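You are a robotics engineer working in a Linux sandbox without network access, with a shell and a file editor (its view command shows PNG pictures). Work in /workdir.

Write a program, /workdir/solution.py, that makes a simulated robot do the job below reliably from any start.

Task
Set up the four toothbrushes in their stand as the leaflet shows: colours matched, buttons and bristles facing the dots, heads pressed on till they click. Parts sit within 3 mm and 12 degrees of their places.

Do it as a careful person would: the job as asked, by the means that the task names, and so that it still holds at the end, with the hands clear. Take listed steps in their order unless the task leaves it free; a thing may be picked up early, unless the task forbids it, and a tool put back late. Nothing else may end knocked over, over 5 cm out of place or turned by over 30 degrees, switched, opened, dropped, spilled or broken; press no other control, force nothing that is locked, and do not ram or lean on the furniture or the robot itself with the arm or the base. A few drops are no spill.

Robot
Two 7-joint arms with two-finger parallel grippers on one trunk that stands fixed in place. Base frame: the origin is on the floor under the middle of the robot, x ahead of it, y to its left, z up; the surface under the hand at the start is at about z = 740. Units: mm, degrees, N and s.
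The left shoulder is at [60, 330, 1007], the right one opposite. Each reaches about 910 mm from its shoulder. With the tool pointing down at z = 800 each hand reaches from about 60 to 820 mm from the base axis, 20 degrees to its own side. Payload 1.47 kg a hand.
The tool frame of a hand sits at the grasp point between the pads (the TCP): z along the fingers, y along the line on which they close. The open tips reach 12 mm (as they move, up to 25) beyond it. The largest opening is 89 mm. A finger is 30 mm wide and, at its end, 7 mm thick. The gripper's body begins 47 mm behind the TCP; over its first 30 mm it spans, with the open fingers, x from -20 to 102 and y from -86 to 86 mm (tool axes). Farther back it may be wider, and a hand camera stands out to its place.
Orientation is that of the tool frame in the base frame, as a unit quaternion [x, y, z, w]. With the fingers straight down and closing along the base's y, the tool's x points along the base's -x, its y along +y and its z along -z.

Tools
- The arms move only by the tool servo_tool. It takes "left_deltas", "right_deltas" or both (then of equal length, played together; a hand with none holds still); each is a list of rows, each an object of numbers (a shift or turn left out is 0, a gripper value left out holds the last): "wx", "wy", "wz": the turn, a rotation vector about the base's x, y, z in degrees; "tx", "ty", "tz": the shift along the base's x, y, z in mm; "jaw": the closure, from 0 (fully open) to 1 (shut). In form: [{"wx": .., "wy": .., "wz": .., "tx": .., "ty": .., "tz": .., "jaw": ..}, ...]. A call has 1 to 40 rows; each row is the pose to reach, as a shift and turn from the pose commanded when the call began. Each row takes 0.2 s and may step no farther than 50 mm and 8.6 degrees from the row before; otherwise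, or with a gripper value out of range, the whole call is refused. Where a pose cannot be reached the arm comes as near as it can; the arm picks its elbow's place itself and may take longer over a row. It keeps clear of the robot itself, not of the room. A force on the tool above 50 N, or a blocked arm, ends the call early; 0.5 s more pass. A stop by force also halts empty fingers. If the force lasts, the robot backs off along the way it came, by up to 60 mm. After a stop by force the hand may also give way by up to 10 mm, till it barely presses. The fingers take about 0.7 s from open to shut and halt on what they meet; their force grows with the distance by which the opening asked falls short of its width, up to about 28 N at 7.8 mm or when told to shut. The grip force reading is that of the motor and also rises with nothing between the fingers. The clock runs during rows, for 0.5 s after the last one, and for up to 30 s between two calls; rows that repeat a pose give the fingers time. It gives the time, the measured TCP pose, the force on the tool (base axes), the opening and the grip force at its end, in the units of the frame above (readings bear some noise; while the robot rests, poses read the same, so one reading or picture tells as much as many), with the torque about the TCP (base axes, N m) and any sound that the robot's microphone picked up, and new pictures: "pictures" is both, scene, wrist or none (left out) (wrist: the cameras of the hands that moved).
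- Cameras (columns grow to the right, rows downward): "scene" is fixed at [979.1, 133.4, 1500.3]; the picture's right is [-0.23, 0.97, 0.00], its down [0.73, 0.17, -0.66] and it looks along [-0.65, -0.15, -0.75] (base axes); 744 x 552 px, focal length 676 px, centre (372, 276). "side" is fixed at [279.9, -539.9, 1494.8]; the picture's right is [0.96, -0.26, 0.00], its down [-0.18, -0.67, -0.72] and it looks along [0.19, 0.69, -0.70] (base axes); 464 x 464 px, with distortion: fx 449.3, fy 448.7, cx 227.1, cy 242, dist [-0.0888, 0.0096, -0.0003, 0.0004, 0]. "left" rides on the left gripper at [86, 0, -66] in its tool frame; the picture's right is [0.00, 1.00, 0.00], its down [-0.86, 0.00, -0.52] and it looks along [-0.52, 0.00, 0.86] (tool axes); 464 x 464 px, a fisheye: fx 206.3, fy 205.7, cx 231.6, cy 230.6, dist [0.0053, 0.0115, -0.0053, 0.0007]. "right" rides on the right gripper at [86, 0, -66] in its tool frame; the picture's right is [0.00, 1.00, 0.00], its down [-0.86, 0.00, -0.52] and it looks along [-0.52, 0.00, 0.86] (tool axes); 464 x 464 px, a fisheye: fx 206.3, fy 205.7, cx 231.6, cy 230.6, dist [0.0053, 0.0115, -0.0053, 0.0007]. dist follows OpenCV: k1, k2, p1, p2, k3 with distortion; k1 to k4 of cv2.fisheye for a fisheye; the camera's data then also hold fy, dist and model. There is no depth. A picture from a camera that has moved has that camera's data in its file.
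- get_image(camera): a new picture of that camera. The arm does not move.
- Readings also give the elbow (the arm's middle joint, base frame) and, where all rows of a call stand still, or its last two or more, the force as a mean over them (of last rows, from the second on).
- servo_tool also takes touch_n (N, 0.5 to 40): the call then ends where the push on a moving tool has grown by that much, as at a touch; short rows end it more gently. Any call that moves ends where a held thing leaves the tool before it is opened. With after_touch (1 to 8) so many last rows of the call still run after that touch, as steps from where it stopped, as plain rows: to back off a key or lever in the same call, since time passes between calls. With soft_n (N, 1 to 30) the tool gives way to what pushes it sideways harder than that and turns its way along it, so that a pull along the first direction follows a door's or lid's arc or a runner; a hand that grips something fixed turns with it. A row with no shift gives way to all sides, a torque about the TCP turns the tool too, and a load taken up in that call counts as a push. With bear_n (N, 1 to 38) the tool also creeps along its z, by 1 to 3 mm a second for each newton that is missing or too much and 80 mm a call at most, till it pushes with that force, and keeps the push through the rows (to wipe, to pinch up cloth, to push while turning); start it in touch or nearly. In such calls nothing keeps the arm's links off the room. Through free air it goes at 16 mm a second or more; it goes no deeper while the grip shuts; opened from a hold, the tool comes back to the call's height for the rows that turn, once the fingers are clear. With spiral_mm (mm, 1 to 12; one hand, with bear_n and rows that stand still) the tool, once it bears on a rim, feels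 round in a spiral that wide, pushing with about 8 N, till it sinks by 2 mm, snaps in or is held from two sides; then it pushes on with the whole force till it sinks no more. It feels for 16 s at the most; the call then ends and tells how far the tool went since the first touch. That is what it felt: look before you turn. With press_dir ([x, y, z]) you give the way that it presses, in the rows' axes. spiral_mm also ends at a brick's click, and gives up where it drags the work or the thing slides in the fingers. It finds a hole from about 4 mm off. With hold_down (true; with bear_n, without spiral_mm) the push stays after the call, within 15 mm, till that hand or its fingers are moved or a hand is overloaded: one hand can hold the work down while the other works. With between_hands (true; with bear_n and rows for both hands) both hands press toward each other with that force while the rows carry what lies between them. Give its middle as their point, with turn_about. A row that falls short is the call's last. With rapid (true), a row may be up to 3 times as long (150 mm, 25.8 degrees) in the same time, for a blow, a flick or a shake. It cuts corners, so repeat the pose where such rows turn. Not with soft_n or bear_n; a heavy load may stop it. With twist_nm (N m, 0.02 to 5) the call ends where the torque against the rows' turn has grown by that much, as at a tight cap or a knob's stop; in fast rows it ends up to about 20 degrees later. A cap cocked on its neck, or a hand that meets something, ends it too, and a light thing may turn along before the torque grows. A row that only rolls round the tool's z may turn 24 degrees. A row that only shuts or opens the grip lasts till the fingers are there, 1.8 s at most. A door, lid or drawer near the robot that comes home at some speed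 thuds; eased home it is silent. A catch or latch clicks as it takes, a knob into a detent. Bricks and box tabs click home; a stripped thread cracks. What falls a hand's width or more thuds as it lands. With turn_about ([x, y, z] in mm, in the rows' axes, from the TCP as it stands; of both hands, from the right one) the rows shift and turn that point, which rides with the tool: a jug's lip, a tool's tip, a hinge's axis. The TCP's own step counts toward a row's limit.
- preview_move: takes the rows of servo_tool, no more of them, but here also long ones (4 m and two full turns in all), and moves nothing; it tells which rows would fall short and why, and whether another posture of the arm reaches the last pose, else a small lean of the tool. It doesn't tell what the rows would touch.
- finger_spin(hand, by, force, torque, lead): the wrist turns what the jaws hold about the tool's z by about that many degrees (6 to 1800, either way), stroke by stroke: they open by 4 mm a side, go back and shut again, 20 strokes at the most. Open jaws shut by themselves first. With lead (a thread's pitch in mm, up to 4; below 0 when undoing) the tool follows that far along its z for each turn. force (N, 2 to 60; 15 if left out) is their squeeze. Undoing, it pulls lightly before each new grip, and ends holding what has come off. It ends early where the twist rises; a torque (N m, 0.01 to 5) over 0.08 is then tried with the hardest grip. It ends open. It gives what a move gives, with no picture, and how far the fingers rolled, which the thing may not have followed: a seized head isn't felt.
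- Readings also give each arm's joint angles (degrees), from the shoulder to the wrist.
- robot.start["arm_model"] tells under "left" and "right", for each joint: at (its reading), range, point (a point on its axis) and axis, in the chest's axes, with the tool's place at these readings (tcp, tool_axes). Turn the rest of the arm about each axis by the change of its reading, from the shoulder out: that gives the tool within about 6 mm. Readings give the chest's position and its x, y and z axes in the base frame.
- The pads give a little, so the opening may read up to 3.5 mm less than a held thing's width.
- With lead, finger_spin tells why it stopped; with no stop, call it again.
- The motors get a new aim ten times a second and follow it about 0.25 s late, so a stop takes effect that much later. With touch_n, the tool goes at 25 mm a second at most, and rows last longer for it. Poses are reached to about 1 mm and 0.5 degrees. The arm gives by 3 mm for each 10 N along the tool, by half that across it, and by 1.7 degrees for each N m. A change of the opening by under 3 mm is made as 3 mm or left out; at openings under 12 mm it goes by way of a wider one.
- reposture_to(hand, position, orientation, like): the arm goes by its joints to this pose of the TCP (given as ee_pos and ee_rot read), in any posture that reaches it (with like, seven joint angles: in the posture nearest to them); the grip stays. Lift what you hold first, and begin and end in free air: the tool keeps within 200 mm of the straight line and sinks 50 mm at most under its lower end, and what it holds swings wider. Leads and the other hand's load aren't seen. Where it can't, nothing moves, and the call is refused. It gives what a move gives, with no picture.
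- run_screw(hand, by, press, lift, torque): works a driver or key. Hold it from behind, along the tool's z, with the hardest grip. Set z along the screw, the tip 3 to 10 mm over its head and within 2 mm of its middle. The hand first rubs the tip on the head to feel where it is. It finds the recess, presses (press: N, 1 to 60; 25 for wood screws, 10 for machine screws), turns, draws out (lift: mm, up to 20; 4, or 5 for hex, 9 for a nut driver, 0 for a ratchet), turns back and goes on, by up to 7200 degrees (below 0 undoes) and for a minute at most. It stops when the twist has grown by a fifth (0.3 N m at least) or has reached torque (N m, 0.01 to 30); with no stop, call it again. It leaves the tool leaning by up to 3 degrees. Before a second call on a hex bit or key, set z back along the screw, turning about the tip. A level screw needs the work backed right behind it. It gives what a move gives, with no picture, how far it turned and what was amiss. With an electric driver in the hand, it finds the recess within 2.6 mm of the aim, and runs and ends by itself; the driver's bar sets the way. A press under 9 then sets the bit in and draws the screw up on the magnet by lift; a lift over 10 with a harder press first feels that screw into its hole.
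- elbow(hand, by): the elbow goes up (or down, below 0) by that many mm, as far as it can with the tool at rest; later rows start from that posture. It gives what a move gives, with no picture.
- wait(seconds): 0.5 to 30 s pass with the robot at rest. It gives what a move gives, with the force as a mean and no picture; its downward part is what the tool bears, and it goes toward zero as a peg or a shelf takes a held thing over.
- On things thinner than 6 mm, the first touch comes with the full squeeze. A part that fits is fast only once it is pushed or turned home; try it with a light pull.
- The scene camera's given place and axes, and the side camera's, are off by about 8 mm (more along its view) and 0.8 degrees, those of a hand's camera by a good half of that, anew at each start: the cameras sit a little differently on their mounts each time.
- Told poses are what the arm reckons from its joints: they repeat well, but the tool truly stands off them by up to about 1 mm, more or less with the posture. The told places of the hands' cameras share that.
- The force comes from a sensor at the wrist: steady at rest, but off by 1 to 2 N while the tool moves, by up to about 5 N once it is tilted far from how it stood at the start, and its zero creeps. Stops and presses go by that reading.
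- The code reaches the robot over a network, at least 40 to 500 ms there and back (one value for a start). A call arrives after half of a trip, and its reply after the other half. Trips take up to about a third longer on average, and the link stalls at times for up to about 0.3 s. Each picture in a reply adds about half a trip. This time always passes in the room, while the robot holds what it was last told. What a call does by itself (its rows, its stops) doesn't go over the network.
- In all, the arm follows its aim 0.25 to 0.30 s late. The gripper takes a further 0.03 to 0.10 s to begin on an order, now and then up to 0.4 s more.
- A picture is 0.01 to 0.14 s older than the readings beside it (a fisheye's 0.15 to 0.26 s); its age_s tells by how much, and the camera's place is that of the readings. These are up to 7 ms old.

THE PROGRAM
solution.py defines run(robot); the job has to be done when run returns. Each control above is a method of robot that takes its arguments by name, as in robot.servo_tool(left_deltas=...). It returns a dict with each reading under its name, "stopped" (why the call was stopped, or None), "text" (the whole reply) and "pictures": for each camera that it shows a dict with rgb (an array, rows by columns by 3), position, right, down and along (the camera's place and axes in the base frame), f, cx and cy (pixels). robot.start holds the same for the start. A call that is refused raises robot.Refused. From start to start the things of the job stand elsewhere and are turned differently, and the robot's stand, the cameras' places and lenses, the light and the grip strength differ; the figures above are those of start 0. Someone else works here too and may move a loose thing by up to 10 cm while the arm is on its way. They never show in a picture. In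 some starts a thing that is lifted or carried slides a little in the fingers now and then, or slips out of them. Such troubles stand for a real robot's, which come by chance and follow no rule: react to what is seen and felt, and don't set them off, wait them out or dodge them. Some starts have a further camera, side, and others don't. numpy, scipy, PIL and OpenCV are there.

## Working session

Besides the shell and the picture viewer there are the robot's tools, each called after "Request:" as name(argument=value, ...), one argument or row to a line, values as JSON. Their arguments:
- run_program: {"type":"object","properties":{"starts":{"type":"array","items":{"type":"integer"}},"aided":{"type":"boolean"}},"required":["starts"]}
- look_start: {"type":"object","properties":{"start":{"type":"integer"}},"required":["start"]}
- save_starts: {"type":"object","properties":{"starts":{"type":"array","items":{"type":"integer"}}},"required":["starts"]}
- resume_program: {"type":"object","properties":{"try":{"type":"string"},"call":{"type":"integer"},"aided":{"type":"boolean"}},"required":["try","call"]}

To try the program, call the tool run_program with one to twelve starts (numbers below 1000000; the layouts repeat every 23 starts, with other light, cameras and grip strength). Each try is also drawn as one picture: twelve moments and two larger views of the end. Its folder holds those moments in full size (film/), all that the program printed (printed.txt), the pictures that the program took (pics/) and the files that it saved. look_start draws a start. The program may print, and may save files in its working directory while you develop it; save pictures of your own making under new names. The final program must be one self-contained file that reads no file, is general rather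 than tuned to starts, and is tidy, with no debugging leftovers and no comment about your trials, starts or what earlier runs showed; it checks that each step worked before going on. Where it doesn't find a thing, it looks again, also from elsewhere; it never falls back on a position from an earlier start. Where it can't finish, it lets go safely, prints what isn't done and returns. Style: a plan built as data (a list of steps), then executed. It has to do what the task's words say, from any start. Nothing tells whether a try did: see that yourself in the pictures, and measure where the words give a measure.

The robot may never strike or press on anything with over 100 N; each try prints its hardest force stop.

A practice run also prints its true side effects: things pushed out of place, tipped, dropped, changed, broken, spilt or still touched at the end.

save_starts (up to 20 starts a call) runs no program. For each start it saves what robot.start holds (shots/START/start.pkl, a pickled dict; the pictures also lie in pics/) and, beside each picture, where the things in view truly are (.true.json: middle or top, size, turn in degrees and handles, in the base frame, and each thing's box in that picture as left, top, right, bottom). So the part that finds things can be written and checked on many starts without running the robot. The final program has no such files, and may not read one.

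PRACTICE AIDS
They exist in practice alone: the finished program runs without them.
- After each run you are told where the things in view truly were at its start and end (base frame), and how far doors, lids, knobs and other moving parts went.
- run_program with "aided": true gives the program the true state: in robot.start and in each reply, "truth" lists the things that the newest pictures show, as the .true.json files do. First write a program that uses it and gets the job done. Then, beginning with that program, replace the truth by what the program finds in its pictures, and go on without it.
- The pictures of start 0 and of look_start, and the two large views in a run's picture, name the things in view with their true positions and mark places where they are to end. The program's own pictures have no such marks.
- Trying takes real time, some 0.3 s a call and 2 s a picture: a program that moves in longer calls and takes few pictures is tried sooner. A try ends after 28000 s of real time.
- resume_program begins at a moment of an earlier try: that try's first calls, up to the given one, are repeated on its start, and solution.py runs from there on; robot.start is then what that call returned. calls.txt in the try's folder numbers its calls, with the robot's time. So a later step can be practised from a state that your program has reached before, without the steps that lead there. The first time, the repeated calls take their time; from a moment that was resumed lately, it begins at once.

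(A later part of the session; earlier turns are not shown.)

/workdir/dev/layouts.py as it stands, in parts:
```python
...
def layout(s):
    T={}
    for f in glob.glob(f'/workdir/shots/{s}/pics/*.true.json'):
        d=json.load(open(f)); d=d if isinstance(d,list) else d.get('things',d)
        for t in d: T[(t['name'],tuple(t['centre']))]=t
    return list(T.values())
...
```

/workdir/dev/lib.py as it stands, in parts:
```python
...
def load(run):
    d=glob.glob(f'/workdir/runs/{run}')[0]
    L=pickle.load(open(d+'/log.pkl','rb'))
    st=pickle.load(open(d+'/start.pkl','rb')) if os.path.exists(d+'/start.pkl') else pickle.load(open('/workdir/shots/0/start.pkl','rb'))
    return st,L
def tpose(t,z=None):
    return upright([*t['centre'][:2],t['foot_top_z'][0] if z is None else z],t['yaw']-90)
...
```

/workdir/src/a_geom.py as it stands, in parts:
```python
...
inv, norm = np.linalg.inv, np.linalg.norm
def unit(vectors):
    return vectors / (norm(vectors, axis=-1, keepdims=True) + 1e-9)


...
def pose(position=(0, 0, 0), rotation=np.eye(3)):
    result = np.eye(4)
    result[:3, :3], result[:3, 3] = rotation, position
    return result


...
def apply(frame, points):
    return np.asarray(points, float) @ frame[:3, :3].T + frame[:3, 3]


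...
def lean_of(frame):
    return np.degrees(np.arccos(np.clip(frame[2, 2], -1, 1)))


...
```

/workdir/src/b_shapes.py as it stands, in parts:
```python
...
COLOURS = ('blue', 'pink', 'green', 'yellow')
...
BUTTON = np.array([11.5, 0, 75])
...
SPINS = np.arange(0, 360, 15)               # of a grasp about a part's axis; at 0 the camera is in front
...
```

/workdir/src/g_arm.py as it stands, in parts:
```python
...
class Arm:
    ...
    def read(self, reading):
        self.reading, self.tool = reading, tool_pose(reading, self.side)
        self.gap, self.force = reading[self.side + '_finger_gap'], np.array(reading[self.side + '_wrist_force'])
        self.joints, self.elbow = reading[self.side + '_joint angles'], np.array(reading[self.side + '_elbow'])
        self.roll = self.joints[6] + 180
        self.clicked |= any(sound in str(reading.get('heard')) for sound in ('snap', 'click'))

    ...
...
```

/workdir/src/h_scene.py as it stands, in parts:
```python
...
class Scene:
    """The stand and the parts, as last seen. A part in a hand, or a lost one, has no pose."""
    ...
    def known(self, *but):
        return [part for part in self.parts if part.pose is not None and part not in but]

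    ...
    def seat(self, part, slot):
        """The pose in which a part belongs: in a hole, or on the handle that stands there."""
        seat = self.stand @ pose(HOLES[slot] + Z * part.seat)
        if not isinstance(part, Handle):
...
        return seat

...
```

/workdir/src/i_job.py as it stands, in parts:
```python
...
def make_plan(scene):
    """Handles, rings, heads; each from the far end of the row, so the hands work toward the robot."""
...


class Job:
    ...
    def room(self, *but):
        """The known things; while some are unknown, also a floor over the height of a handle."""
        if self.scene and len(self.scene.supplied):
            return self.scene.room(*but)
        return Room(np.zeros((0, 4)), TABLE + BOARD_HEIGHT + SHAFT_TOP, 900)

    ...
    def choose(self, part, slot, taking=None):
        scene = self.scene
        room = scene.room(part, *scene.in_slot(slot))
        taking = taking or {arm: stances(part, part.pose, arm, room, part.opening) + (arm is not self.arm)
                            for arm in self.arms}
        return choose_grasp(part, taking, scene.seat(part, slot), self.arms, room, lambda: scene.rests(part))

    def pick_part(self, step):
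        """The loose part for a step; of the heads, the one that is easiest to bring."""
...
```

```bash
        """Come down in stages over a pose of the tool, making up for the arm's lag.

        The last stage is the only one that should end at a touch. Tells whether one did.
        """
        lag = (self.aim - self.tool)[:3, 3] * (1, 1, 0)
        for height in heights:
            if self.move(pose(lag + Z * height) @ goal, stride=3, touch=3):
                return True
            lag = lag + (goal - self.tool)[:3, 3] * (.8, .8, 0)
        return False

    def press(self, limit, depth):
        """Push straight down till something clicks, that force is met or that depth; then ease off."""
        start, idle, drift = self.tool, self.force[2], np.zeros(3)
        for _ in range(20):
            missing = limit + idle - self.force[2]
            if self.clicked or missing < 0 or start[2, 3] - self.tool[2, 3] > depth:
                break
            error = (start - self.tool)[:3, 3] * (1, 1, 0)
            drift = .7 * drift + .4 * error
            self.shift(error * .8 + drift - Z * np.clip(missing / ARM_STIFFNESS + .5, 1, 4), stride=2)
        self.move(pose(self.tool[:3, 3] + Z * max(0, self.force[2] - idle) * TOOL_GIVE, self.aim[:3, :3]), stride=6)

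    def vantage(self, point, roll, offset, room):
        """A reachable, clear pose that has a point at about that offset in the tool frame."""
        outward = unit((point - self.shoulder) * (1, 1, 0))
        facing = upright(point, np.degrees(np.arctan2(outward[1], outward[0])) + roll * self.sign) @ DOWN
        tool = facing @ pose(np.multiply(offset, (-1, -self.sign, -1)))
        shifts = sorted(itertools.product(range(-200, 400, 20), range(0, 160, 20)), key=lambda s: abs(s[0]) + s[1])
        tools = np.array([pose(Z * up - outward * back) @ tool for back, up in shifts])
        good = (strain(tools, self) < .9) & (room.clearance(tools, FULL_GAP)[0] > 25)
        return tools[good.argmax()]

    def aimed_at(self, point, offsets, side, tilts):
        """Poses that have a point at one of the offsets in the tool frame, and their costs.

        They are cheap if they are upright, easily reached and have the camera on a given side.
        """
        outward = unit(np.cross(point - self.shoulder, Z))
        tools = np.array([pose(point) @ turn(outward * tilt) @ turn(Z * spin) @ DOWN for tilt in tilts for spin in SPINS])
        tools = (tools[:, None] @ np.array([pose(-np.array(offset)) for offset in offsets])).reshape(-1, 4, 4)
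        sights = (tools @ self.eye.mount)[:, :3, 3] - point
        effort, roll = strain(tools, self), posture(tools, self.shoulder)[3]
        cost = 2 * effort ** 2 + abs(roll - self.roll) / 360 + norm(sights, axis=1) / 80 + 3 * (1 - unit(sights) @ side)
        return tools, np.where(effort < 1, cost + (1 + tools[:, 2, 2]) * 10, np.inf)

    def viewpoint(self, point, side, room):
        """A reachable, clear pose from which the camera sees a point from close by, and its cost."""
        tools, cost = self.aimed_at(point, box((-20, 20, 60), (-40, 0, 40), (90, 130, 170)), side, (0, 12, 24, 36))
        for chunk in np.array_split(np.argsort(cost), 40):
            things, floor = room.clearance(tools[chunk], max(self.gap, 50))
            for index in chunk[(things > 25) & (floor > 60)]:
                return tools[index], cost[index]
        return None, np.inf
EOF
cat > src/h_scene.py <<'EOF'
# ----------------------------------------------------------------------------- what stands where

ZONE = ((280, 900), (-460, 460))            # the part of the table that is searched, in x and y
TABLE = 740                                 # its rough height


class Scene:
    """The stand and the parts, as last seen. A part in a hand, or a lost one, has no pose."""

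    def __init__(self, stand, colours):
        self.stand, self.colours = stand, colours
        self.board = stand[2, 3] - STAND_SIZE[2]
        self.parts = [kind(colour) for kind in (Handle, Ring) for colour in colours] + [Head('teal') for _ in colours]
        self.supplied = np.zeros((0, 4))    # balls for the pegs that the parts stood on
        self.far = 0                        # beyond this, the leaflet may stand

    def known(self, *but):
        return [part for part in self.parts if part.pose is not None and part not in but]

    def in_slot(self, slot, kind=Part):
        return [part for part in self.parts if part.slot == slot and isinstance(part, kind)]

    def room(self, *but):
        balls = np.vstack([placed(self.stand, STAND_BALLS)] + [placed(p.pose, p.balls) for p in self.known(*but)])
        self.far = max(self.far, balls[:, 0].max() + 35)
        return Room(balls, self.board, self.far)

    def seat(self, part, slot):
        """The pose in which a part belongs: in a hole, or on the handle that stands there."""
        seat = self.stand @ pose(HOLES[slot] + Z * part.seat)
        if not isinstance(part, Handle):
            seat[:3, 3] = apply(self.in_slot(slot, Handle)[0].pose, Z * (part.seat - Handle.seat))
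        return seat

    def rests(self, part):
        """Free places on the board, amid the other things, where a part can be set down."""
        balls = np.vstack([self.room(part).balls, self.supplied])
        grid = level_grid(ZONE, self.board, 15).reshape(-1, 3)
        border = cv2.convexHull(self.supplied[:, :2].astype(np.float32))
        grid = grid[[cv2.pointPolygonTest(border, tuple(point[:2]), True) > 0 for point in grid]]
        free = (norm(grid[:, None, :2] - balls[:, :2], axis=-1) - balls[:, 3]).min(1)
        rests = []
        for point in grid[np.argsort(-free)][:max(1, (free > 30).sum())]:
            if all(norm(point - rest[:3, 3]) > 70 for rest in rests):
                rests.append(pose(point))
        return rests[:5]

    def hiding(self, point, *but, stand=True):
        """For each view, the bodies that may hide a point; with no point, all of them."""
        bodies = [apply(part.pose, outline(part.pieces)) for part in self.known(*but)]
        bodies += [apply(self.stand, block) for block in STAND_BLOCKS if stand]

        def nearer(view):
            eye = view.camera[:2, 3]
            reach = np.inf if point is None else norm(point[:2] - eye)
            return [body for body in bodies if norm(body.mean(0)[:2] - eye) < reach] + view.held
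        return nearer

    def find(self, part, views, fallen):
        """Search the views for a part: as it is supplied, or wherever it may have come to lie."""
        standing = [resting(part.key, pose(), 0)]
        places = [(self.board + part.perch, standing)]
        if fallen:
            places += [(level, attitudes) for level in (self.board, self.board - BOARD_HEIGHT)
                       for attitudes in (standing, part.lying)]
        hiding = self.hiding(None, part, stand=isinstance(part, Ring))
        for _, guess in candidates(part, views, ZONE, places, hiding)[:4]:
            found = identify(part, guess, views, self.hiding(guess[:3, 3], part))
            taken = any(norm(apply(found.pose, part.key) - apply(other.pose, other.key)) < 12 for other in self.known(part))
            if found.match > part.least_match and not taken:
                part.pose = found.pose
                return True
        return False

    def measure(self, part, views, first=False):
        """Refine a part's pose from close by. Tells whether it is there; if not, it counts as lost."""
        hiding = self.hiding(apply(part.pose, part.key), part, stand=part.pose[2, 3] < self.board + 9)
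        pivot, guess = pose(Z * part.middle), part.pose
        doubt = np.array((2, 2, .7, 0, 0, 6) if lean_of(guess) < 45 else (1, 2, 3, 4, 2, 10))
        if first:
            guess = fit(part.body, part.feature, guess, views, doubt * (2, 2, 0, 1, 1, 0), hiding, part.stages, pivot).pose
            if isinstance(part, Head):
                guess = best_spin(part.pieces, part.feature, guess, views, hiding)
        doubt[5] *= part.turn_shows(guess, views)
        found = fit(part.pieces, part.feature, guess, views, doubt, hiding, (1, .5, 0, 0, 0), pivot)
        if part.shows(found) and norm((found.pose - part.pose)[:3, 3]) < 10:
            part.pose = found.pose
        else:
            part.lose()
        return part.pose is not None

    def measure_stand(self, views):
        """Refine the stand's pose from close by. Tells whether it is there."""
        found = fit(STAND_TOP, printed(*COLOURS), self.stand, views, (2, 2, .7, 0, 0, 1),
                    self.hiding(None, stand=False), (2, 1, .5, 0, 0, 0))
        there = found.match > .4 and not differ(found.pose, self.stand, 6, 3)
        if there:
            self.place_stand(found.pose)
        return there

    def place_stand(self, stand):
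        for part in self.known():
            if part.slot is not None:
                part.pose = stand @ inv(self.stand) @ part.pose
        self.stand = stand

    def measure_handle(self, slot, views):
        """Refine the pose of a handle in the stand. Tells whether it is there."""
        handle = self.in_slot(slot, Handle)[0]
        pieces = RINGED_HANDLE if self.in_slot(slot, Ring) else SEATED_HANDLE
        hiding = self.hiding(handle.pose[:3, 3], *self.in_slot(slot), stand=False)
        doubt = (2, 2, .7, 0, 0, 5 * handle.turn_shows(handle.pose, views))
        found = fit(pieces, handle.feature, handle.pose, views, doubt, hiding, (1.5, 1, .5, 0, 0, 0))
        there = handle.shows(found) and not differ(found.pose, handle.pose, 8, 25)
        if there:
            handle.pose = found.pose
        return there

    def measure_front(self, slot, view):
        """Find anew how a handle in the stand is turned. Tells whether its button shows."""
        handle = self.in_slot(slot, Handle)[0]
        if not self.measure_handle(slot, [view]):
            return False
        hiding = self.hiding(handle.pose[:3, 3], handle, stand=False)
        handle.pose = best_spin(SEATED_HANDLE, handle.feature, handle.pose, [view], hiding)
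        if not self.measure_handle(slot, [view]) or not handle.turn_shows(handle.pose, [view]):
            return False
        button, below = Evidence([view], handle.feature).at(apply(handle.pose, [BUTTON, BUTTON - 28 * Z]))
        return button < .4 * below

    def ring_shows(self, ring, view):
        """Whether a ring's colour shows round the collar of its handle."""
        toward = unit((view.camera - ring.pose)[:3, 3] * (1, 1, 0))
        points = [ring.pose[:3, 3] + Z * RING_HEIGHT + apply(turn(Z * angle), 7.5 * toward) for angle in (-40, 0, 40)]
        return Evidence([view], ring.feature).at(np.array(points)).mean() > .5

    def measure_head(self, head, view):
        """Refine the pose of a head on its handle. Tells whether it is there."""
        hiding = self.hiding(head.pose[:3, 3], *self.in_slot(head.slot), stand=False)
        found = fit(HEAD, head.feature, head.pose, [view], (1.5, 1.5, .7, .5, .5, 6), hiding, (1, .5, 0, 0, 0, 0))
        there = head.shows(found) and not differ(found.pose, head.pose, 7, 30)
        if there:
            head.pose = found.pose
        return there
EOF
cat > src/i_job.py <<'EOF'
# --------------------------------------------------------------------------------------- the job

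Step = namedtuple('Step', 'action kind slot')
ATTEMPTS, TAPS, CLICK_FORCE = 7, 14, 45
OVERVIEWS = [(600, 0), (650, -100), (560, 120), (700, 0)]
# how far toward the arm's own side of the stand to look, the wrist's roll, where the tool frame
# has that point, and the gap of the fingers
SURVEY = [(0, 30, (-190, 0, 190), 89), (0, 60, (-20, -50, 165), 89), (0, 170, (50, -30, 160), 15),
          (0, 100, (20, 40, 170), 45), (170, 25, (-130, 0, 170), 89)]
SEARCH = [(40, (-60, 0, 200)), (40, (-40, 110, 200)), (130, (0, -60, 200))]


def make_plan(scene):
    """Handles, rings, heads; each from the far end of the row, so the hands work toward the robot."""
    slots = np.argsort(-apply(scene.stand, HOLES)[:, 0]).tolist()
    stages = [(Handle, ('put', 'check')), (Ring, ('put',)), (Head, ('put', 'click'))]
    return [Step(action, kind, slot) for kind, actions in stages for slot in slots for action in actions]


class Job:
    def __init__(self, robot):
        self.arms = [Arm(robot, side) for side in ('left', 'right')]
        self.arm, self.scene, self.grasp = self.arms[0], None, None

    # ---- looking round

    def room(self, *but):
        """The known things; while some are unknown, also a floor over the height of a handle."""
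        if self.scene and len(self.scene.supplied):
            return self.scene.room(*but)
        return Room(np.zeros((0, 4)), TABLE + BOARD_HEIGHT + SHAFT_TOP, 900)

    def use(self, arm):
        """Work with one arm; the other waits at its side."""
        for other in self.arms:
            if (other is not arm or other.twisted) and differ(other.aim, other.home, 5, 5):
                other.travel(other.home, self.room())
            if other.twisted:
                other.untwist()
        self.arm = arm
        return arm

    def look_at(self, point, roll, offset, gap=None):
        arm, room = self.arm, self.room()
        return arm.travel(arm.vantage(np.array(point, float), roll, offset, room), room, gap, look=True)

    def look_from(self, point, side):
        """A close view of a point from a side, by the hand that gets it best."""
        room = self.room()
        options = {arm: arm.viewpoint(point, unit(side), room) for arm in self.arms}
        arm = min(options, key=lambda arm: options[arm][1] + .7 * (arm is not self.arm))
        if np.isinf(options[arm][1]):
            raise Mishap('neither camera gets there')
        return self.use(arm).travel(options[arm][0], room, 50, look=True)

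    def first_sight(self):
        """The stand's rough pose and its colours."""
        height = TABLE + BOARD_HEIGHT + STAND_SIZE[2]
        for arm, place in itertools.product(self.arms, OVERVIEWS):
            self.use(arm)
            found = search_stand([self.look_at((*place, height), 40, (0, 0, 270), FULL_GAP)], ZONE, height)
            if found:
                return found
        raise Mishap('the stand is not to be seen')

    def survey(self):
        """Find the stand, calibrate both cameras on it and find the parts."""
        stand, colours = self.first_sight()
        views = []
        for arm in self.arms:
            self.use(arm)
            for _ in range(3):
                own = [self.look_at(stand[:3, 3] + Y * aside * arm.sign, *vantage) for aside, *vantage in SURVEY]
                fitted = calibrate(arm.eye, own, stand, colours, ZONE)
                found = fitted is not None and search_stand(own, ZONE, fitted[2, 3])
                if found:
                    break
                stand, colours = search_stand(own[-2:], ZONE, stand[2, 3]) or (stand, colours)
            else:
                raise Mishap(f'the {arm.side} camera cannot be calibrated')
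            stand, colours = found
            views += own
        scene = self.scene = Scene(stand, colours)
        scene.measure_stand(own[1:4])
        for part in scene.parts:
            scene.find(part, views, fallen=False)
        scene.supplied = np.array([(*part.pose[:3, 3], 14) for part in scene.known()])

    def search(self, part, near):
        """Look for a part round a point, then all over the board, with either hand."""
        middle = self.scene.supplied[:, :3].mean(0)
        points = [near] + [middle + shift for shift in (0 * X, -170 * Y, 170 * Y, -150 * X)]
        for point in points:
            point = np.r_[point[:2], self.scene.board]
            self.use(min(self.arms, key=lambda arm: norm(point - arm.shoulder) - 90 * (arm is self.arm)))
            if self.scene.find(part, [self.look_at(point, *vantage, FULL_GAP) for vantage in SEARCH], fallen=True):
                return
        raise Mishap(f'the {part} is not to be seen')

    def find_stand(self):
        """Find the stand again, with whatever is in the hand."""
        scene = self.scene
        views = []
        for vantage in SEARCH:
            views.append(self.look_at(scene.stand[:3, 3], *vantage))
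            found = search_stand(views, ZONE, scene.stand[2, 3], lambda view: view.held)
            if found and found[1] == scene.colours:
                scene.place_stand(found[0])
                if scene.measure_stand(views):
                    return
        raise Mishap('the stand is not to be seen')

    # ---- taking a part

    def choose(self, part, slot, taking=None):
        scene = self.scene
        room = scene.room(part, *scene.in_slot(slot))
        taking = taking or {arm: stances(part, part.pose, arm, room, part.opening) + (arm is not self.arm)
                            for arm in self.arms}
        return choose_grasp(part, taking, scene.seat(part, slot), self.arms, room, lambda: scene.rests(part))

    def pick_part(self, step):
        """The loose part for a step; of the heads, the one that is easiest to bring."""
        loose = [part for part in self.scene.parts if isinstance(part, step.kind) and part.slot is None
                 and (step.kind is Head or part.colour == self.scene.colours[step.slot])]
        for part in loose:
            if part.pose is None:
                self.search(part, part.last_seen)
        return min(loose, key=lambda part: self.choose(part, step.slot).cost) if len(loose) > 1 else loose[0]

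    def take(self, part, slot):
        scene = self.scene
        for _ in range(3):
            grasp, believed = self.choose(part, slot), part.pose
            arm = self.use(grasp.arm)
            views = [arm.travel(pose(Z * part.rise) @ believed @ grasp.tool, self.room(), part.opening, look=True)]
            if not scene.measure(part, views, first=True):
                raise Mishap(f'the {part} is not where it was')
            if not differ(part.pose, believed, 10, 14):
                break
        arm.move(pose(Z * (part.rise - 8)) @ part.pose @ grasp.tool)
        if arm.move(part.pose @ grasp.tool, stride=5, touch=6, rest=2, look=True):
            part.lose()
            raise Mishap(f'the fingers met something on the way to the {part}')
        if not scene.measure(part, views + [arm.view()]):
            raise Mishap(f'the {part} is not between the fingers')
        miss = apply(inv(arm.tool), apply(part.pose, grasp.tool[:3, 3])) * (.5, 1, .5)
        if norm(miss) > .6:
            arm.shift(arm.tool[:3, :3] @ miss)
        arm.follow([arm.aim], gap=0, rest=2)
        grip = inv(arm.tool) @ part.pose
        grip[1, 3] -= apply(grip, Z * part.edges[0])[1]
        part.lose()
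        if not .72 * part.width < arm.gap < 1.15 * part.width:
            raise Mishap(f'the fingers did not close on the {part}')
        arm.load, arm.grip, self.grasp = part, grip, grasp._replace(tool=inv(grip))
        arm.shift(Z * (part.lead + 10), stride=15)

    # ---- putting it in its place

    def measure_grip(self, view):
        """Find how the part lies in the hand now, starting from how it was taken."""
        arm, part = self.arm, self.arm.load
        pivot = turn(Z * SPINS[self.grasp.spin]) @ pose(Z * (part.edges[0] + 5))
        found = fit(part.pieces, part.feature, view.tool @ inv(self.grasp.tool), [view], part.play_in_hand,
                    stages=(1.5, .7, .4, 0, 0, 0), pivot=pivot)
        arm.grip = inv(view.tool) @ found.pose
        view.held = [apply(found.pose, outline(part.pieces))]

    def line_up(self, part, slot):
        """Bring the held part over its seat, measuring both on the way. Gives the seat's pose."""
        arm, scene = self.arm, self.scene
        spin = turn(Z * wrap(yaw_of(self.grasp.goal) - yaw_of(scene.stand)))
        views = []
        for height in (32, 10):
            over = pose(Z * (part.lead + height)) @ scene.seat(part, slot) @ spin @ inv(arm.grip)
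            if views:
                arm.move(over, stride=12, rest=2, look=True)
            else:
                arm.travel(over, self.room(), look=True)
            views.append(arm.view())
            self.measure_grip(views[-1])
            if not (scene.measure_stand(views) if isinstance(part, Handle) else scene.measure_handle(slot, views)):
                arm.shift(Z * 20)
                self.find_stand()
                raise Mishap('the stand is not where it was')
        return scene.seat(part, slot) @ spin

    def feel_in(self, part, seat):
        """Lower the held part till it is past the rim; after a miss, try the likeliest place left."""
        arm = self.arm
        offsets = level_grid(((-4, 4.1), (-4, 4.1)), 0, .2)
        sight = unit((arm.tool @ arm.eye.mount - seat)[:3, 3] * (1, 1, 0))
        chance = (1 + (offsets @ sight / 1.2) ** 2 + (offsets @ np.cross(Z, sight) / .7) ** 2) ** -2.5
        for _ in range(TAPS):
            best = offsets.reshape(-1, 3)[blur(chance, part.play / .4).argmax()]
            arm.home_in(pose(best) @ seat @ inv(arm.grip), (part.rim + 5, part.rim + 2.5, -3))
            landed = (arm.held - seat)[:3, 3]
            if landed[2] < part.rim - 3.5:
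                return
            chance = chance * (.03 + ramp(norm(offsets - landed * (1, 1, 0), axis=-1) / part.play, .7, 1.3))
            arm.shift(Z * 6)
        raise Mishap(f'the {part} does not go on')

    def let_go(self):
        arm, part = self.arm, self.arm.load
        part.pose, arm.load = upright(arm.held[:3, 3], yaw_of(arm.held)), None
        arm.follow([arm.aim], gap=arm.gap + part.release - part.width, rest=1)
        arm.shift(Z * part.rise, stride=20, rest=2, look=True)
        return arm.view()

    def set_down(self, rest):
        arm = self.arm
        arm.travel(pose(Z * 30) @ rest @ inv(arm.grip), self.room())
        arm.home_in(rest @ inv(arm.grip), (-6,))
        self.let_go()

    def give(self, slot):
        arm, part, scene = self.arm, self.arm.load, self.scene
        as_held = np.full((len(SPINS), len(holds(type(part))[1])), np.inf)
        as_held[self.grasp.spin, self.grasp.hold] = 0
        self.grasp = self.choose(part, slot, {arm: as_held})._replace(tool=self.grasp.tool)
        if not self.grasp.final:
            return self.set_down(self.grasp.goal)
        seat = self.line_up(part, slot)
        arm.clicked = False
        self.feel_in(part, seat)
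        if (arm.held - seat)[2, 3] > part.short + 2:
            arm.press(part.push, (arm.held - seat)[2, 3] - (part.short or -3))
        view = self.let_go()
        part.slot, part.finished = slot, isinstance(part, Head) and arm.clicked
        if isinstance(part, Handle):
            there = scene.measure_handle(slot, [view]) and not differ(part.pose, seat, 4.5, 180)
        else:
            there = scene.ring_shows(part, view) if isinstance(part, Ring) else scene.measure_head(part, view)
        if not there:
            part.lose()
            raise Mishap(f'the {part} is not in its place')

    # ---- the steps

    def put(self, step):
        """Bring a loose part to its slot."""
        if not self.arm.load:
            self.take(self.pick_part(step), step.slot)
        self.give(step.slot)

    def check(self, step):
        """See that a handle's button faces the dots; if not, the handle has to be put in anew."""
        scene = self.scene
        handle = scene.in_slot(step.slot, Handle)[0]
        for spin in (0, 180, 90, -90):
            side = (scene.stand @ turn(Z * spin))[:3, 0] + .7 * Z
            if scene.measure_front(step.slot, self.look_from(apply(handle.pose, BUTTON), side)):
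                break
        else:
            self.find_stand()
            raise Mishap(f'the button of the {handle} is not to be seen')
        handle.finished = abs(wrap(yaw_of(handle.pose) - yaw_of(scene.stand))) < 6
        if not handle.finished:
            handle.slot = None
            raise Mishap(f'the {handle} does not face the dots')

    def click(self, step):
        """Press a head home with the tips of the shut fingers."""
        scene = self.scene
        head = scene.in_slot(step.slot, Head)[0]
        tip, options = Z * tip_reach(0), []
        for arm in self.arms:
            tools, cost = arm.aimed_at(apply(head.pose, Z * (HEAD_HEIGHT + 15)), [tip], head.pose[:3, 0], range(0, 25, 3))
            cost += 40 * (1 + tools[:, 2, 2]) + 1.5 * (arm is not self.arm)
            options.append((cost.min(), arm, tools[cost.argmin()]))
        _, arm, over = min(options, key=lambda option: option[0])
        if not scene.measure_head(head, self.use(arm).travel(over, self.room(), head.opening, look=True)):
            self.find_stand()
            raise Mishap(f'the {head} is not where it was')
        arm.follow([arm.aim], gap=0, rest=1)
        arm.clicked = False
        if not arm.home_in(pose(apply(head.pose, Z * HEAD_HEIGHT), over[:3, :3]) @ pose(-tip), (8, 4, -6)):
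            raise Mishap(f'the fingers have missed the {head}')
        before = arm.tool
        arm.press(CLICK_FORCE, head.rim)
        head.pose = pose(Z * (arm.tool - before)[2, 3]) @ head.pose
        arm.shift(Z * 18, stride=9)
        arm.follow([arm.aim], gap=head.opening, rest=3, look=True)
        seat = scene.seat(head, step.slot)
        there = scene.measure_head(head, arm.view())
        head.finished = there and (arm.clicked or (head.pose - seat)[2, 3] < 1.5)
        if not head.finished:
            raise Mishap(f'the {head} has not clicked')

    def is_done(self, step):
        return any(step.action == 'put' or part.finished for part in self.scene.in_slot(step.slot, step.kind))

    def recover(self):
        """After a mishap, free the hand of what it has lost and lift it clear."""
        arm = self.arm
        if arm.emptied:
            arm.load.last_seen, arm.load = arm.tool[:3, 3], None
        if not arm.load and arm.gap < 30:
            arm.follow([arm.aim], gap=36)
        if self.room().clearance(arm.tool[None], arm.gap)[0][0] < 25 or arm.tool[2, 3] < self.scene.board + 100:
            arm.shift(Z * 60, stride=15)

    def carry_out(self, plan):
        """Always take the first step that is still open. One that keeps failing ends its slot."""
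        attempts, given_up = dict.fromkeys(plan, 0), set()
        while step := next((step for step in plan if step.slot not in given_up and not self.is_done(step)), None):
            attempts[step] += 1
            if attempts[step] > ATTEMPTS:
                given_up.add(step.slot)
                if self.arm.load:
                    return
                continue
            try:
                getattr(self, step.action)(step)
            except Mishap as mishap:
                print(mishap)
                self.recover()


def run(robot):
    job = Job(robot)
    job.survey()
    plan = make_plan(job.scene)
    job.carry_out(plan)
    job.use(None)
    for step in plan:
        if not job.is_done(step):
            print('not done:', step.action, step.kind.__name__.lower(), job.scene.colours[step.slot])
EOF
python3 - <<'EOF'
t=open('/workdir/dev/trace.py').read()
t=t.replace("for _n in('find','measure','measure_seated'): _wrap(Scene,_n,_col)","for _n in('find','measure','measure_head'): _wrap(Scene,_n,_col)\n_wrap(Scene,'measure_front',lambda s,slot,v:_S.update(colour=s.colours[slot]),lambda s,r,*a:_say('      front',r))")
t=t.replace("def _hi(s,r,goal,h):\n    if _TAPS and len(h)>1:","def _hi(s,r,goal,h):\n    if _TAPS and len(h)>1 and s.load:")
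t=t.replace("best=min(T,key=lambda t:norm(mid(t)-frame[:3,3]) if","best=min(T,key=lambda t:norm(mid(t)-apply(frame,Z*dict(handle=66,head=37).get(_S.get('word'),0))) if")
t+='''        print(_verdict())
def _verdict():
    T=_S.get('truth') or []; T={(t['name'],tuple(t['centre'])):t for t in T}.values()
    st=[t for t in T if 'stand' in t['name']]
    if not st: return ''
    return 'yaws '+' '.join('%s%d'%(t['name'][:1],wrap(t['yaw']-st[0]['yaw'])) for t in T if t['foot_top_z'][1]>890 and 'ring' not in t['name'] and 'leaf' not in t['name'])
'''
open('/workdir/dev/trace.py','w').write(t)
EOF
python3 dev/build.py dev/trace.py && python3 -c "import solution"; cat dev/h3.py | head -40
```

```text
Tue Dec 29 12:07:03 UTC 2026
exec(open('dev/lib.py').read())
sys.path.insert(0,'dev'); from layouts import layout
class A:
    def __init__(s,side): s.side=side; s.shoulder=np.array([60,330 if side=='left' else -330,1007.]); s.aim=upright((380,330*np.sign(s.shoulder[1]),1080),45*np.sign(s.shoulder[1]))@DOWN; s.home=s.aim
SB=np.array([(x,y,-4,4) for x in np.linspace(-30,30,6) for y in np.linspace(-100,100,18)])
for s in map(int,sys.argv[1:]) if sys.argv[1:] else range(23):
    t0=time.time(); L=layout(s); arms=[A('left'),A('right')]; parts=[]
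    for t in L:
        n=t['name']
        if 'stand' in n: stand=tpose(t,788)
        for w,K in(('handle',Handle),('ring',Ring),('head',Head)):
            if w in n: p=K(n.split()[0]); p.pose=tpose(t); parts.append(p)
    home=np.array([p.pose[:2,3] for p in parts])
    far=max(home[:,0].max(),apply(stand,SB[:,:3])[:,0].max())+35
    def room(but): return Room(np.vstack([placed(stand,SB)]+[placed(p.pose,p.balls) for p in parts if p not in but]),752,far)
    order=sorted(range(4),key=lambda i:-apply(stand,HOLES[i])[0]); out=f'{s}:'; last=None
    for K in(Handle,Ring,Head):
        for i in order:
            goal=stand@pose(HOLES[i]+Z*K.seat); own=[p for p in parts if p.slot==i]
            for leg in range(3):
                opts=[]
                for p in parts:
                    if type(p) is K and p.slot is None and(K is Head or p.colour==COLOURS[i]):
                        R=room([p]+own); rests=[]
                        if K is not Head:
                            g=level_grid(((380,700),(-200,250)),752,20).reshape(-1,3); B=room([p]).balls
                            d=(norm(g[:,None,:2]-B[:,:2],axis=-1)-B[:,3]).min(1); 
                            from scipy.spatial import Delaunay
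                            ok=(d>45)&(Delaunay(home).find_simplex(g[:,:2])>=0); g=g[ok]
                            rests=[pose(q) for q in g[np.argsort(np.maximum(norm(g-arms[0].shoulder,axis=1),norm(g-arms[1].shoulder,axis=1)))[:12:3]]]
                        else: rests=[upright(p.pose[:3,3],0)]
                        opts.append((*choose_grasp(K,p.pose,goal,arms,R,rests),p))
                c,g,p=min(opts,key=lambda o:o[0])
                if g is None: out+=' FAIL'; break
                a=g.arm
                if last and last is not a: last.aim=last.home
                last=a
                take=p.pose@g.take; give=g.goal@g.give
                f1,w=choose_way(a,pose(Z*K.rise)@take,room([]),K.opening,None); a.aim=pose(Z*30)@take
                up=pose(Z*(K.lead+30))@give
```

```bash
cd /workdir && cat > dev/h8.py <<'EOF'
# offline: grasp choice + viewpoints for all layouts, from the true places
exec(open('dev/lib.py').read())
sys.path.insert(0,'dev'); from layouts import layout
class Rb: pass
def world(s):
    r=Rb(); r.start=pickle.load(open(f'shots/{s}/start.pkl','rb')); job=Job(r); L=layout(s)
    sc=job.scene=Scene(tpose([t for t in L if 'stand' in t['name']][0],788),list(COLOURS))
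    for t in L:
        for w,K in(('handle',Handle),('ring',Ring),('head',Head)):
            if w in t['name']:
                p=[p for p in sc.parts if type(p) is K and p.pose is None and (K is Head or p.colour==t['name'].split()[0])][0]; p.pose=tpose(t)
    sc.supplied=np.array([(*p.pose[:3,3],14) for p in sc.known()]); return job
if __name__=='__main__':
  for s in map(int,sys.argv[1:]) if sys.argv[1:] else range(23):
    job=world(s); sc=job.scene; out=f'{s}:'
    for st in make_plan(sc):
        if st.action=='put':
            p=job.pick_part(st); g=job.choose(p,st.slot); job.arm=g.arm
            out+=f" {g.arm.side[0]}{SPINS[g.spin]}/{180-lean_of(g.tool):.0f}"+('' if g.final else 'RELAY')+(f'!{g.cost:.0f}' if g.cost>12 else '')
            p.pose=sc.seat(p,st.slot); p.slot=st.slot
        elif st.action=='check':
            pt=apply(p.pose,BUTTON); side=unit(sc.stand[:3,0]+.7*Z); o=[(*a.viewpoint(pt,side,job.room()),a) for a in job.arms]; T,c,a=min(o,key=lambda x:x[1])
            cam=apply(inv(p.pose),(T@a.eye.mount)[:3,3]); out+=f"[{np.degrees(np.arctan2(cam[1],cam[0])):.0f}]"
    print(out)
EOF
time python3 dev/h8.py
```

```text
0: l90/0[-2] l90/0[3] l90/0[3] l90/0[3] l135/8 l15/0 l75/0 l45/0 l30/0 l150/8 l30/16 r330/8
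1: r90/24[43] l270/24[18] l270/16[22] l0/0[-14] r75/16 r300/16 r195/8 r90/0 r330/16 r330/16 l30/24!12 r330/8
2: l180/8[14] l180/8[5] l90/8[3] l90/0[7] r285/16 r315/8 r135/0 r285/0 l195/16 l210/16 r330/8 r330/16
3: l0/0[-9] l90/0[13] l90/0[1] l90/0[1] l45/0 l135/8 l120/8 r90/0 l30/0 l30/8 r15/16 r210/8
4: l90/0[1] l90/0[6] l90/8[6] r270/0[-8] r285/8 r105/0 r255/0 r105/0 l15/0 l30/16 r330/8 r150/8
5: l90/0[10] l90/0[8] l90/0[6] l90/0[3] l135/16 l135/8 r270/8 r240/0 l210/8 l90/0 l255/8 r330/8
6: l0/0[-2] l90/0[-8] l90/0[-3] l90/0[6] l180/8 r105/0 r315/8 r330/8 r210/0 l30/8 l210/8 l30/8
7: r180/16[9] r180/16[-8] l180/16[-7] l90/8[-2] r255/8 r240/16 r270/16 r240/16 r330/8 r150/16!13 l150/16 l150/24!12
8: r180/8[-7] l90/8[-4] l90/0[-3] l90/0[-2] r300/0 r240/8 r285/8 r255/16 r330/8 r210/0 r330/16 l150/16
9: l90/0[15] l90/0[-3] l90/0[1] l90/0[2] l135/8 l45/0 l75/0 l45/0 l30/0 l150/8 l30/16 r330/8
10: l0/8[-32] l90/0[17] l90/0[17] l90/0[17] l180/16 r105/8 r75/0 r90/0 l30/8 l30/8 l105/0!14 r330/8
11: r180/8[-12] r270/8[-3] l90/0[-1] l90/0[-2] r75/0 r75/0 r75/0 r165/0 r150/0 l330/16 l30/8 l30/8
12: l90/0[13] l90/0[1] l90/0[1] l90/0[2] l135/8 l45/0 l75/0 l45/0 l30/0 l150/8 l30/16 r330/8
13: r90/0[8] l270/8[-0] l270/0[-0] r90/0[-0] r60/0 r210/8 r105/0 r75/0 r330/8 r330/8 l30/16 l30/16
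14: l90/0[11] l90/0[-0] l90/0[5] l90/0[5] r315/8 r105/0 r135/0 r105/0 l30/0 l150/8 l30/16 r330/8
15: r90/0[13] l270/16[1] l90/8[1] l90/0[-4] r75/0 r75/0 r120/8 r105/16 r330/8 r150/8 r120/0 l330/8
16: l0/0[-11] l270/0[1] l270/0[7] r90/0[7] r120/8 r90/0 r75/0 r330/0 l30/0 r330/16 r285/8 l210/0
17: l0/8[4] l90/0[4] l90/0[4] l90/0[6] r105/0 r255/0 r315/8 r270/8 r210/0 r210/0 r330/16 l30/8
18: l0/0[3] l270/0[-23] l270/0[-6] l270/8[-6] l180/8 l15/0 l60/8 l135/0 l30/8 l150/8 l30/16 r330/8
19: r180/8[-10] r90/16[-10] r270/24[-10] r270/8[-7] r75/0 r240/8 r270/8 r240/8 r330/8 r210/0 r330/16 r240/8!15
20: r90/0[-13] r270/0[-11] r270/16[-7] r90/0[0] r75/0 r210/0 r60/0 r75/0 r150/0 r210/8 r210/0 r210/8
21: r270/0[13] l270/0[2] l270/0[2] r90/0[2] r75/0 r225/8 r75/0 r75/0 r330/8 r330/8 l30/16 l150/8
22: r180/16[10] l90/24[-7] l180/16[-6] l90/8[-5] r270/8 r240/16 r270/16 r240/16 r330/8 r150/16!13 l150/16 l150/16
real	3m4.695s
user	2m57.935s
sys	0m6.640s
```

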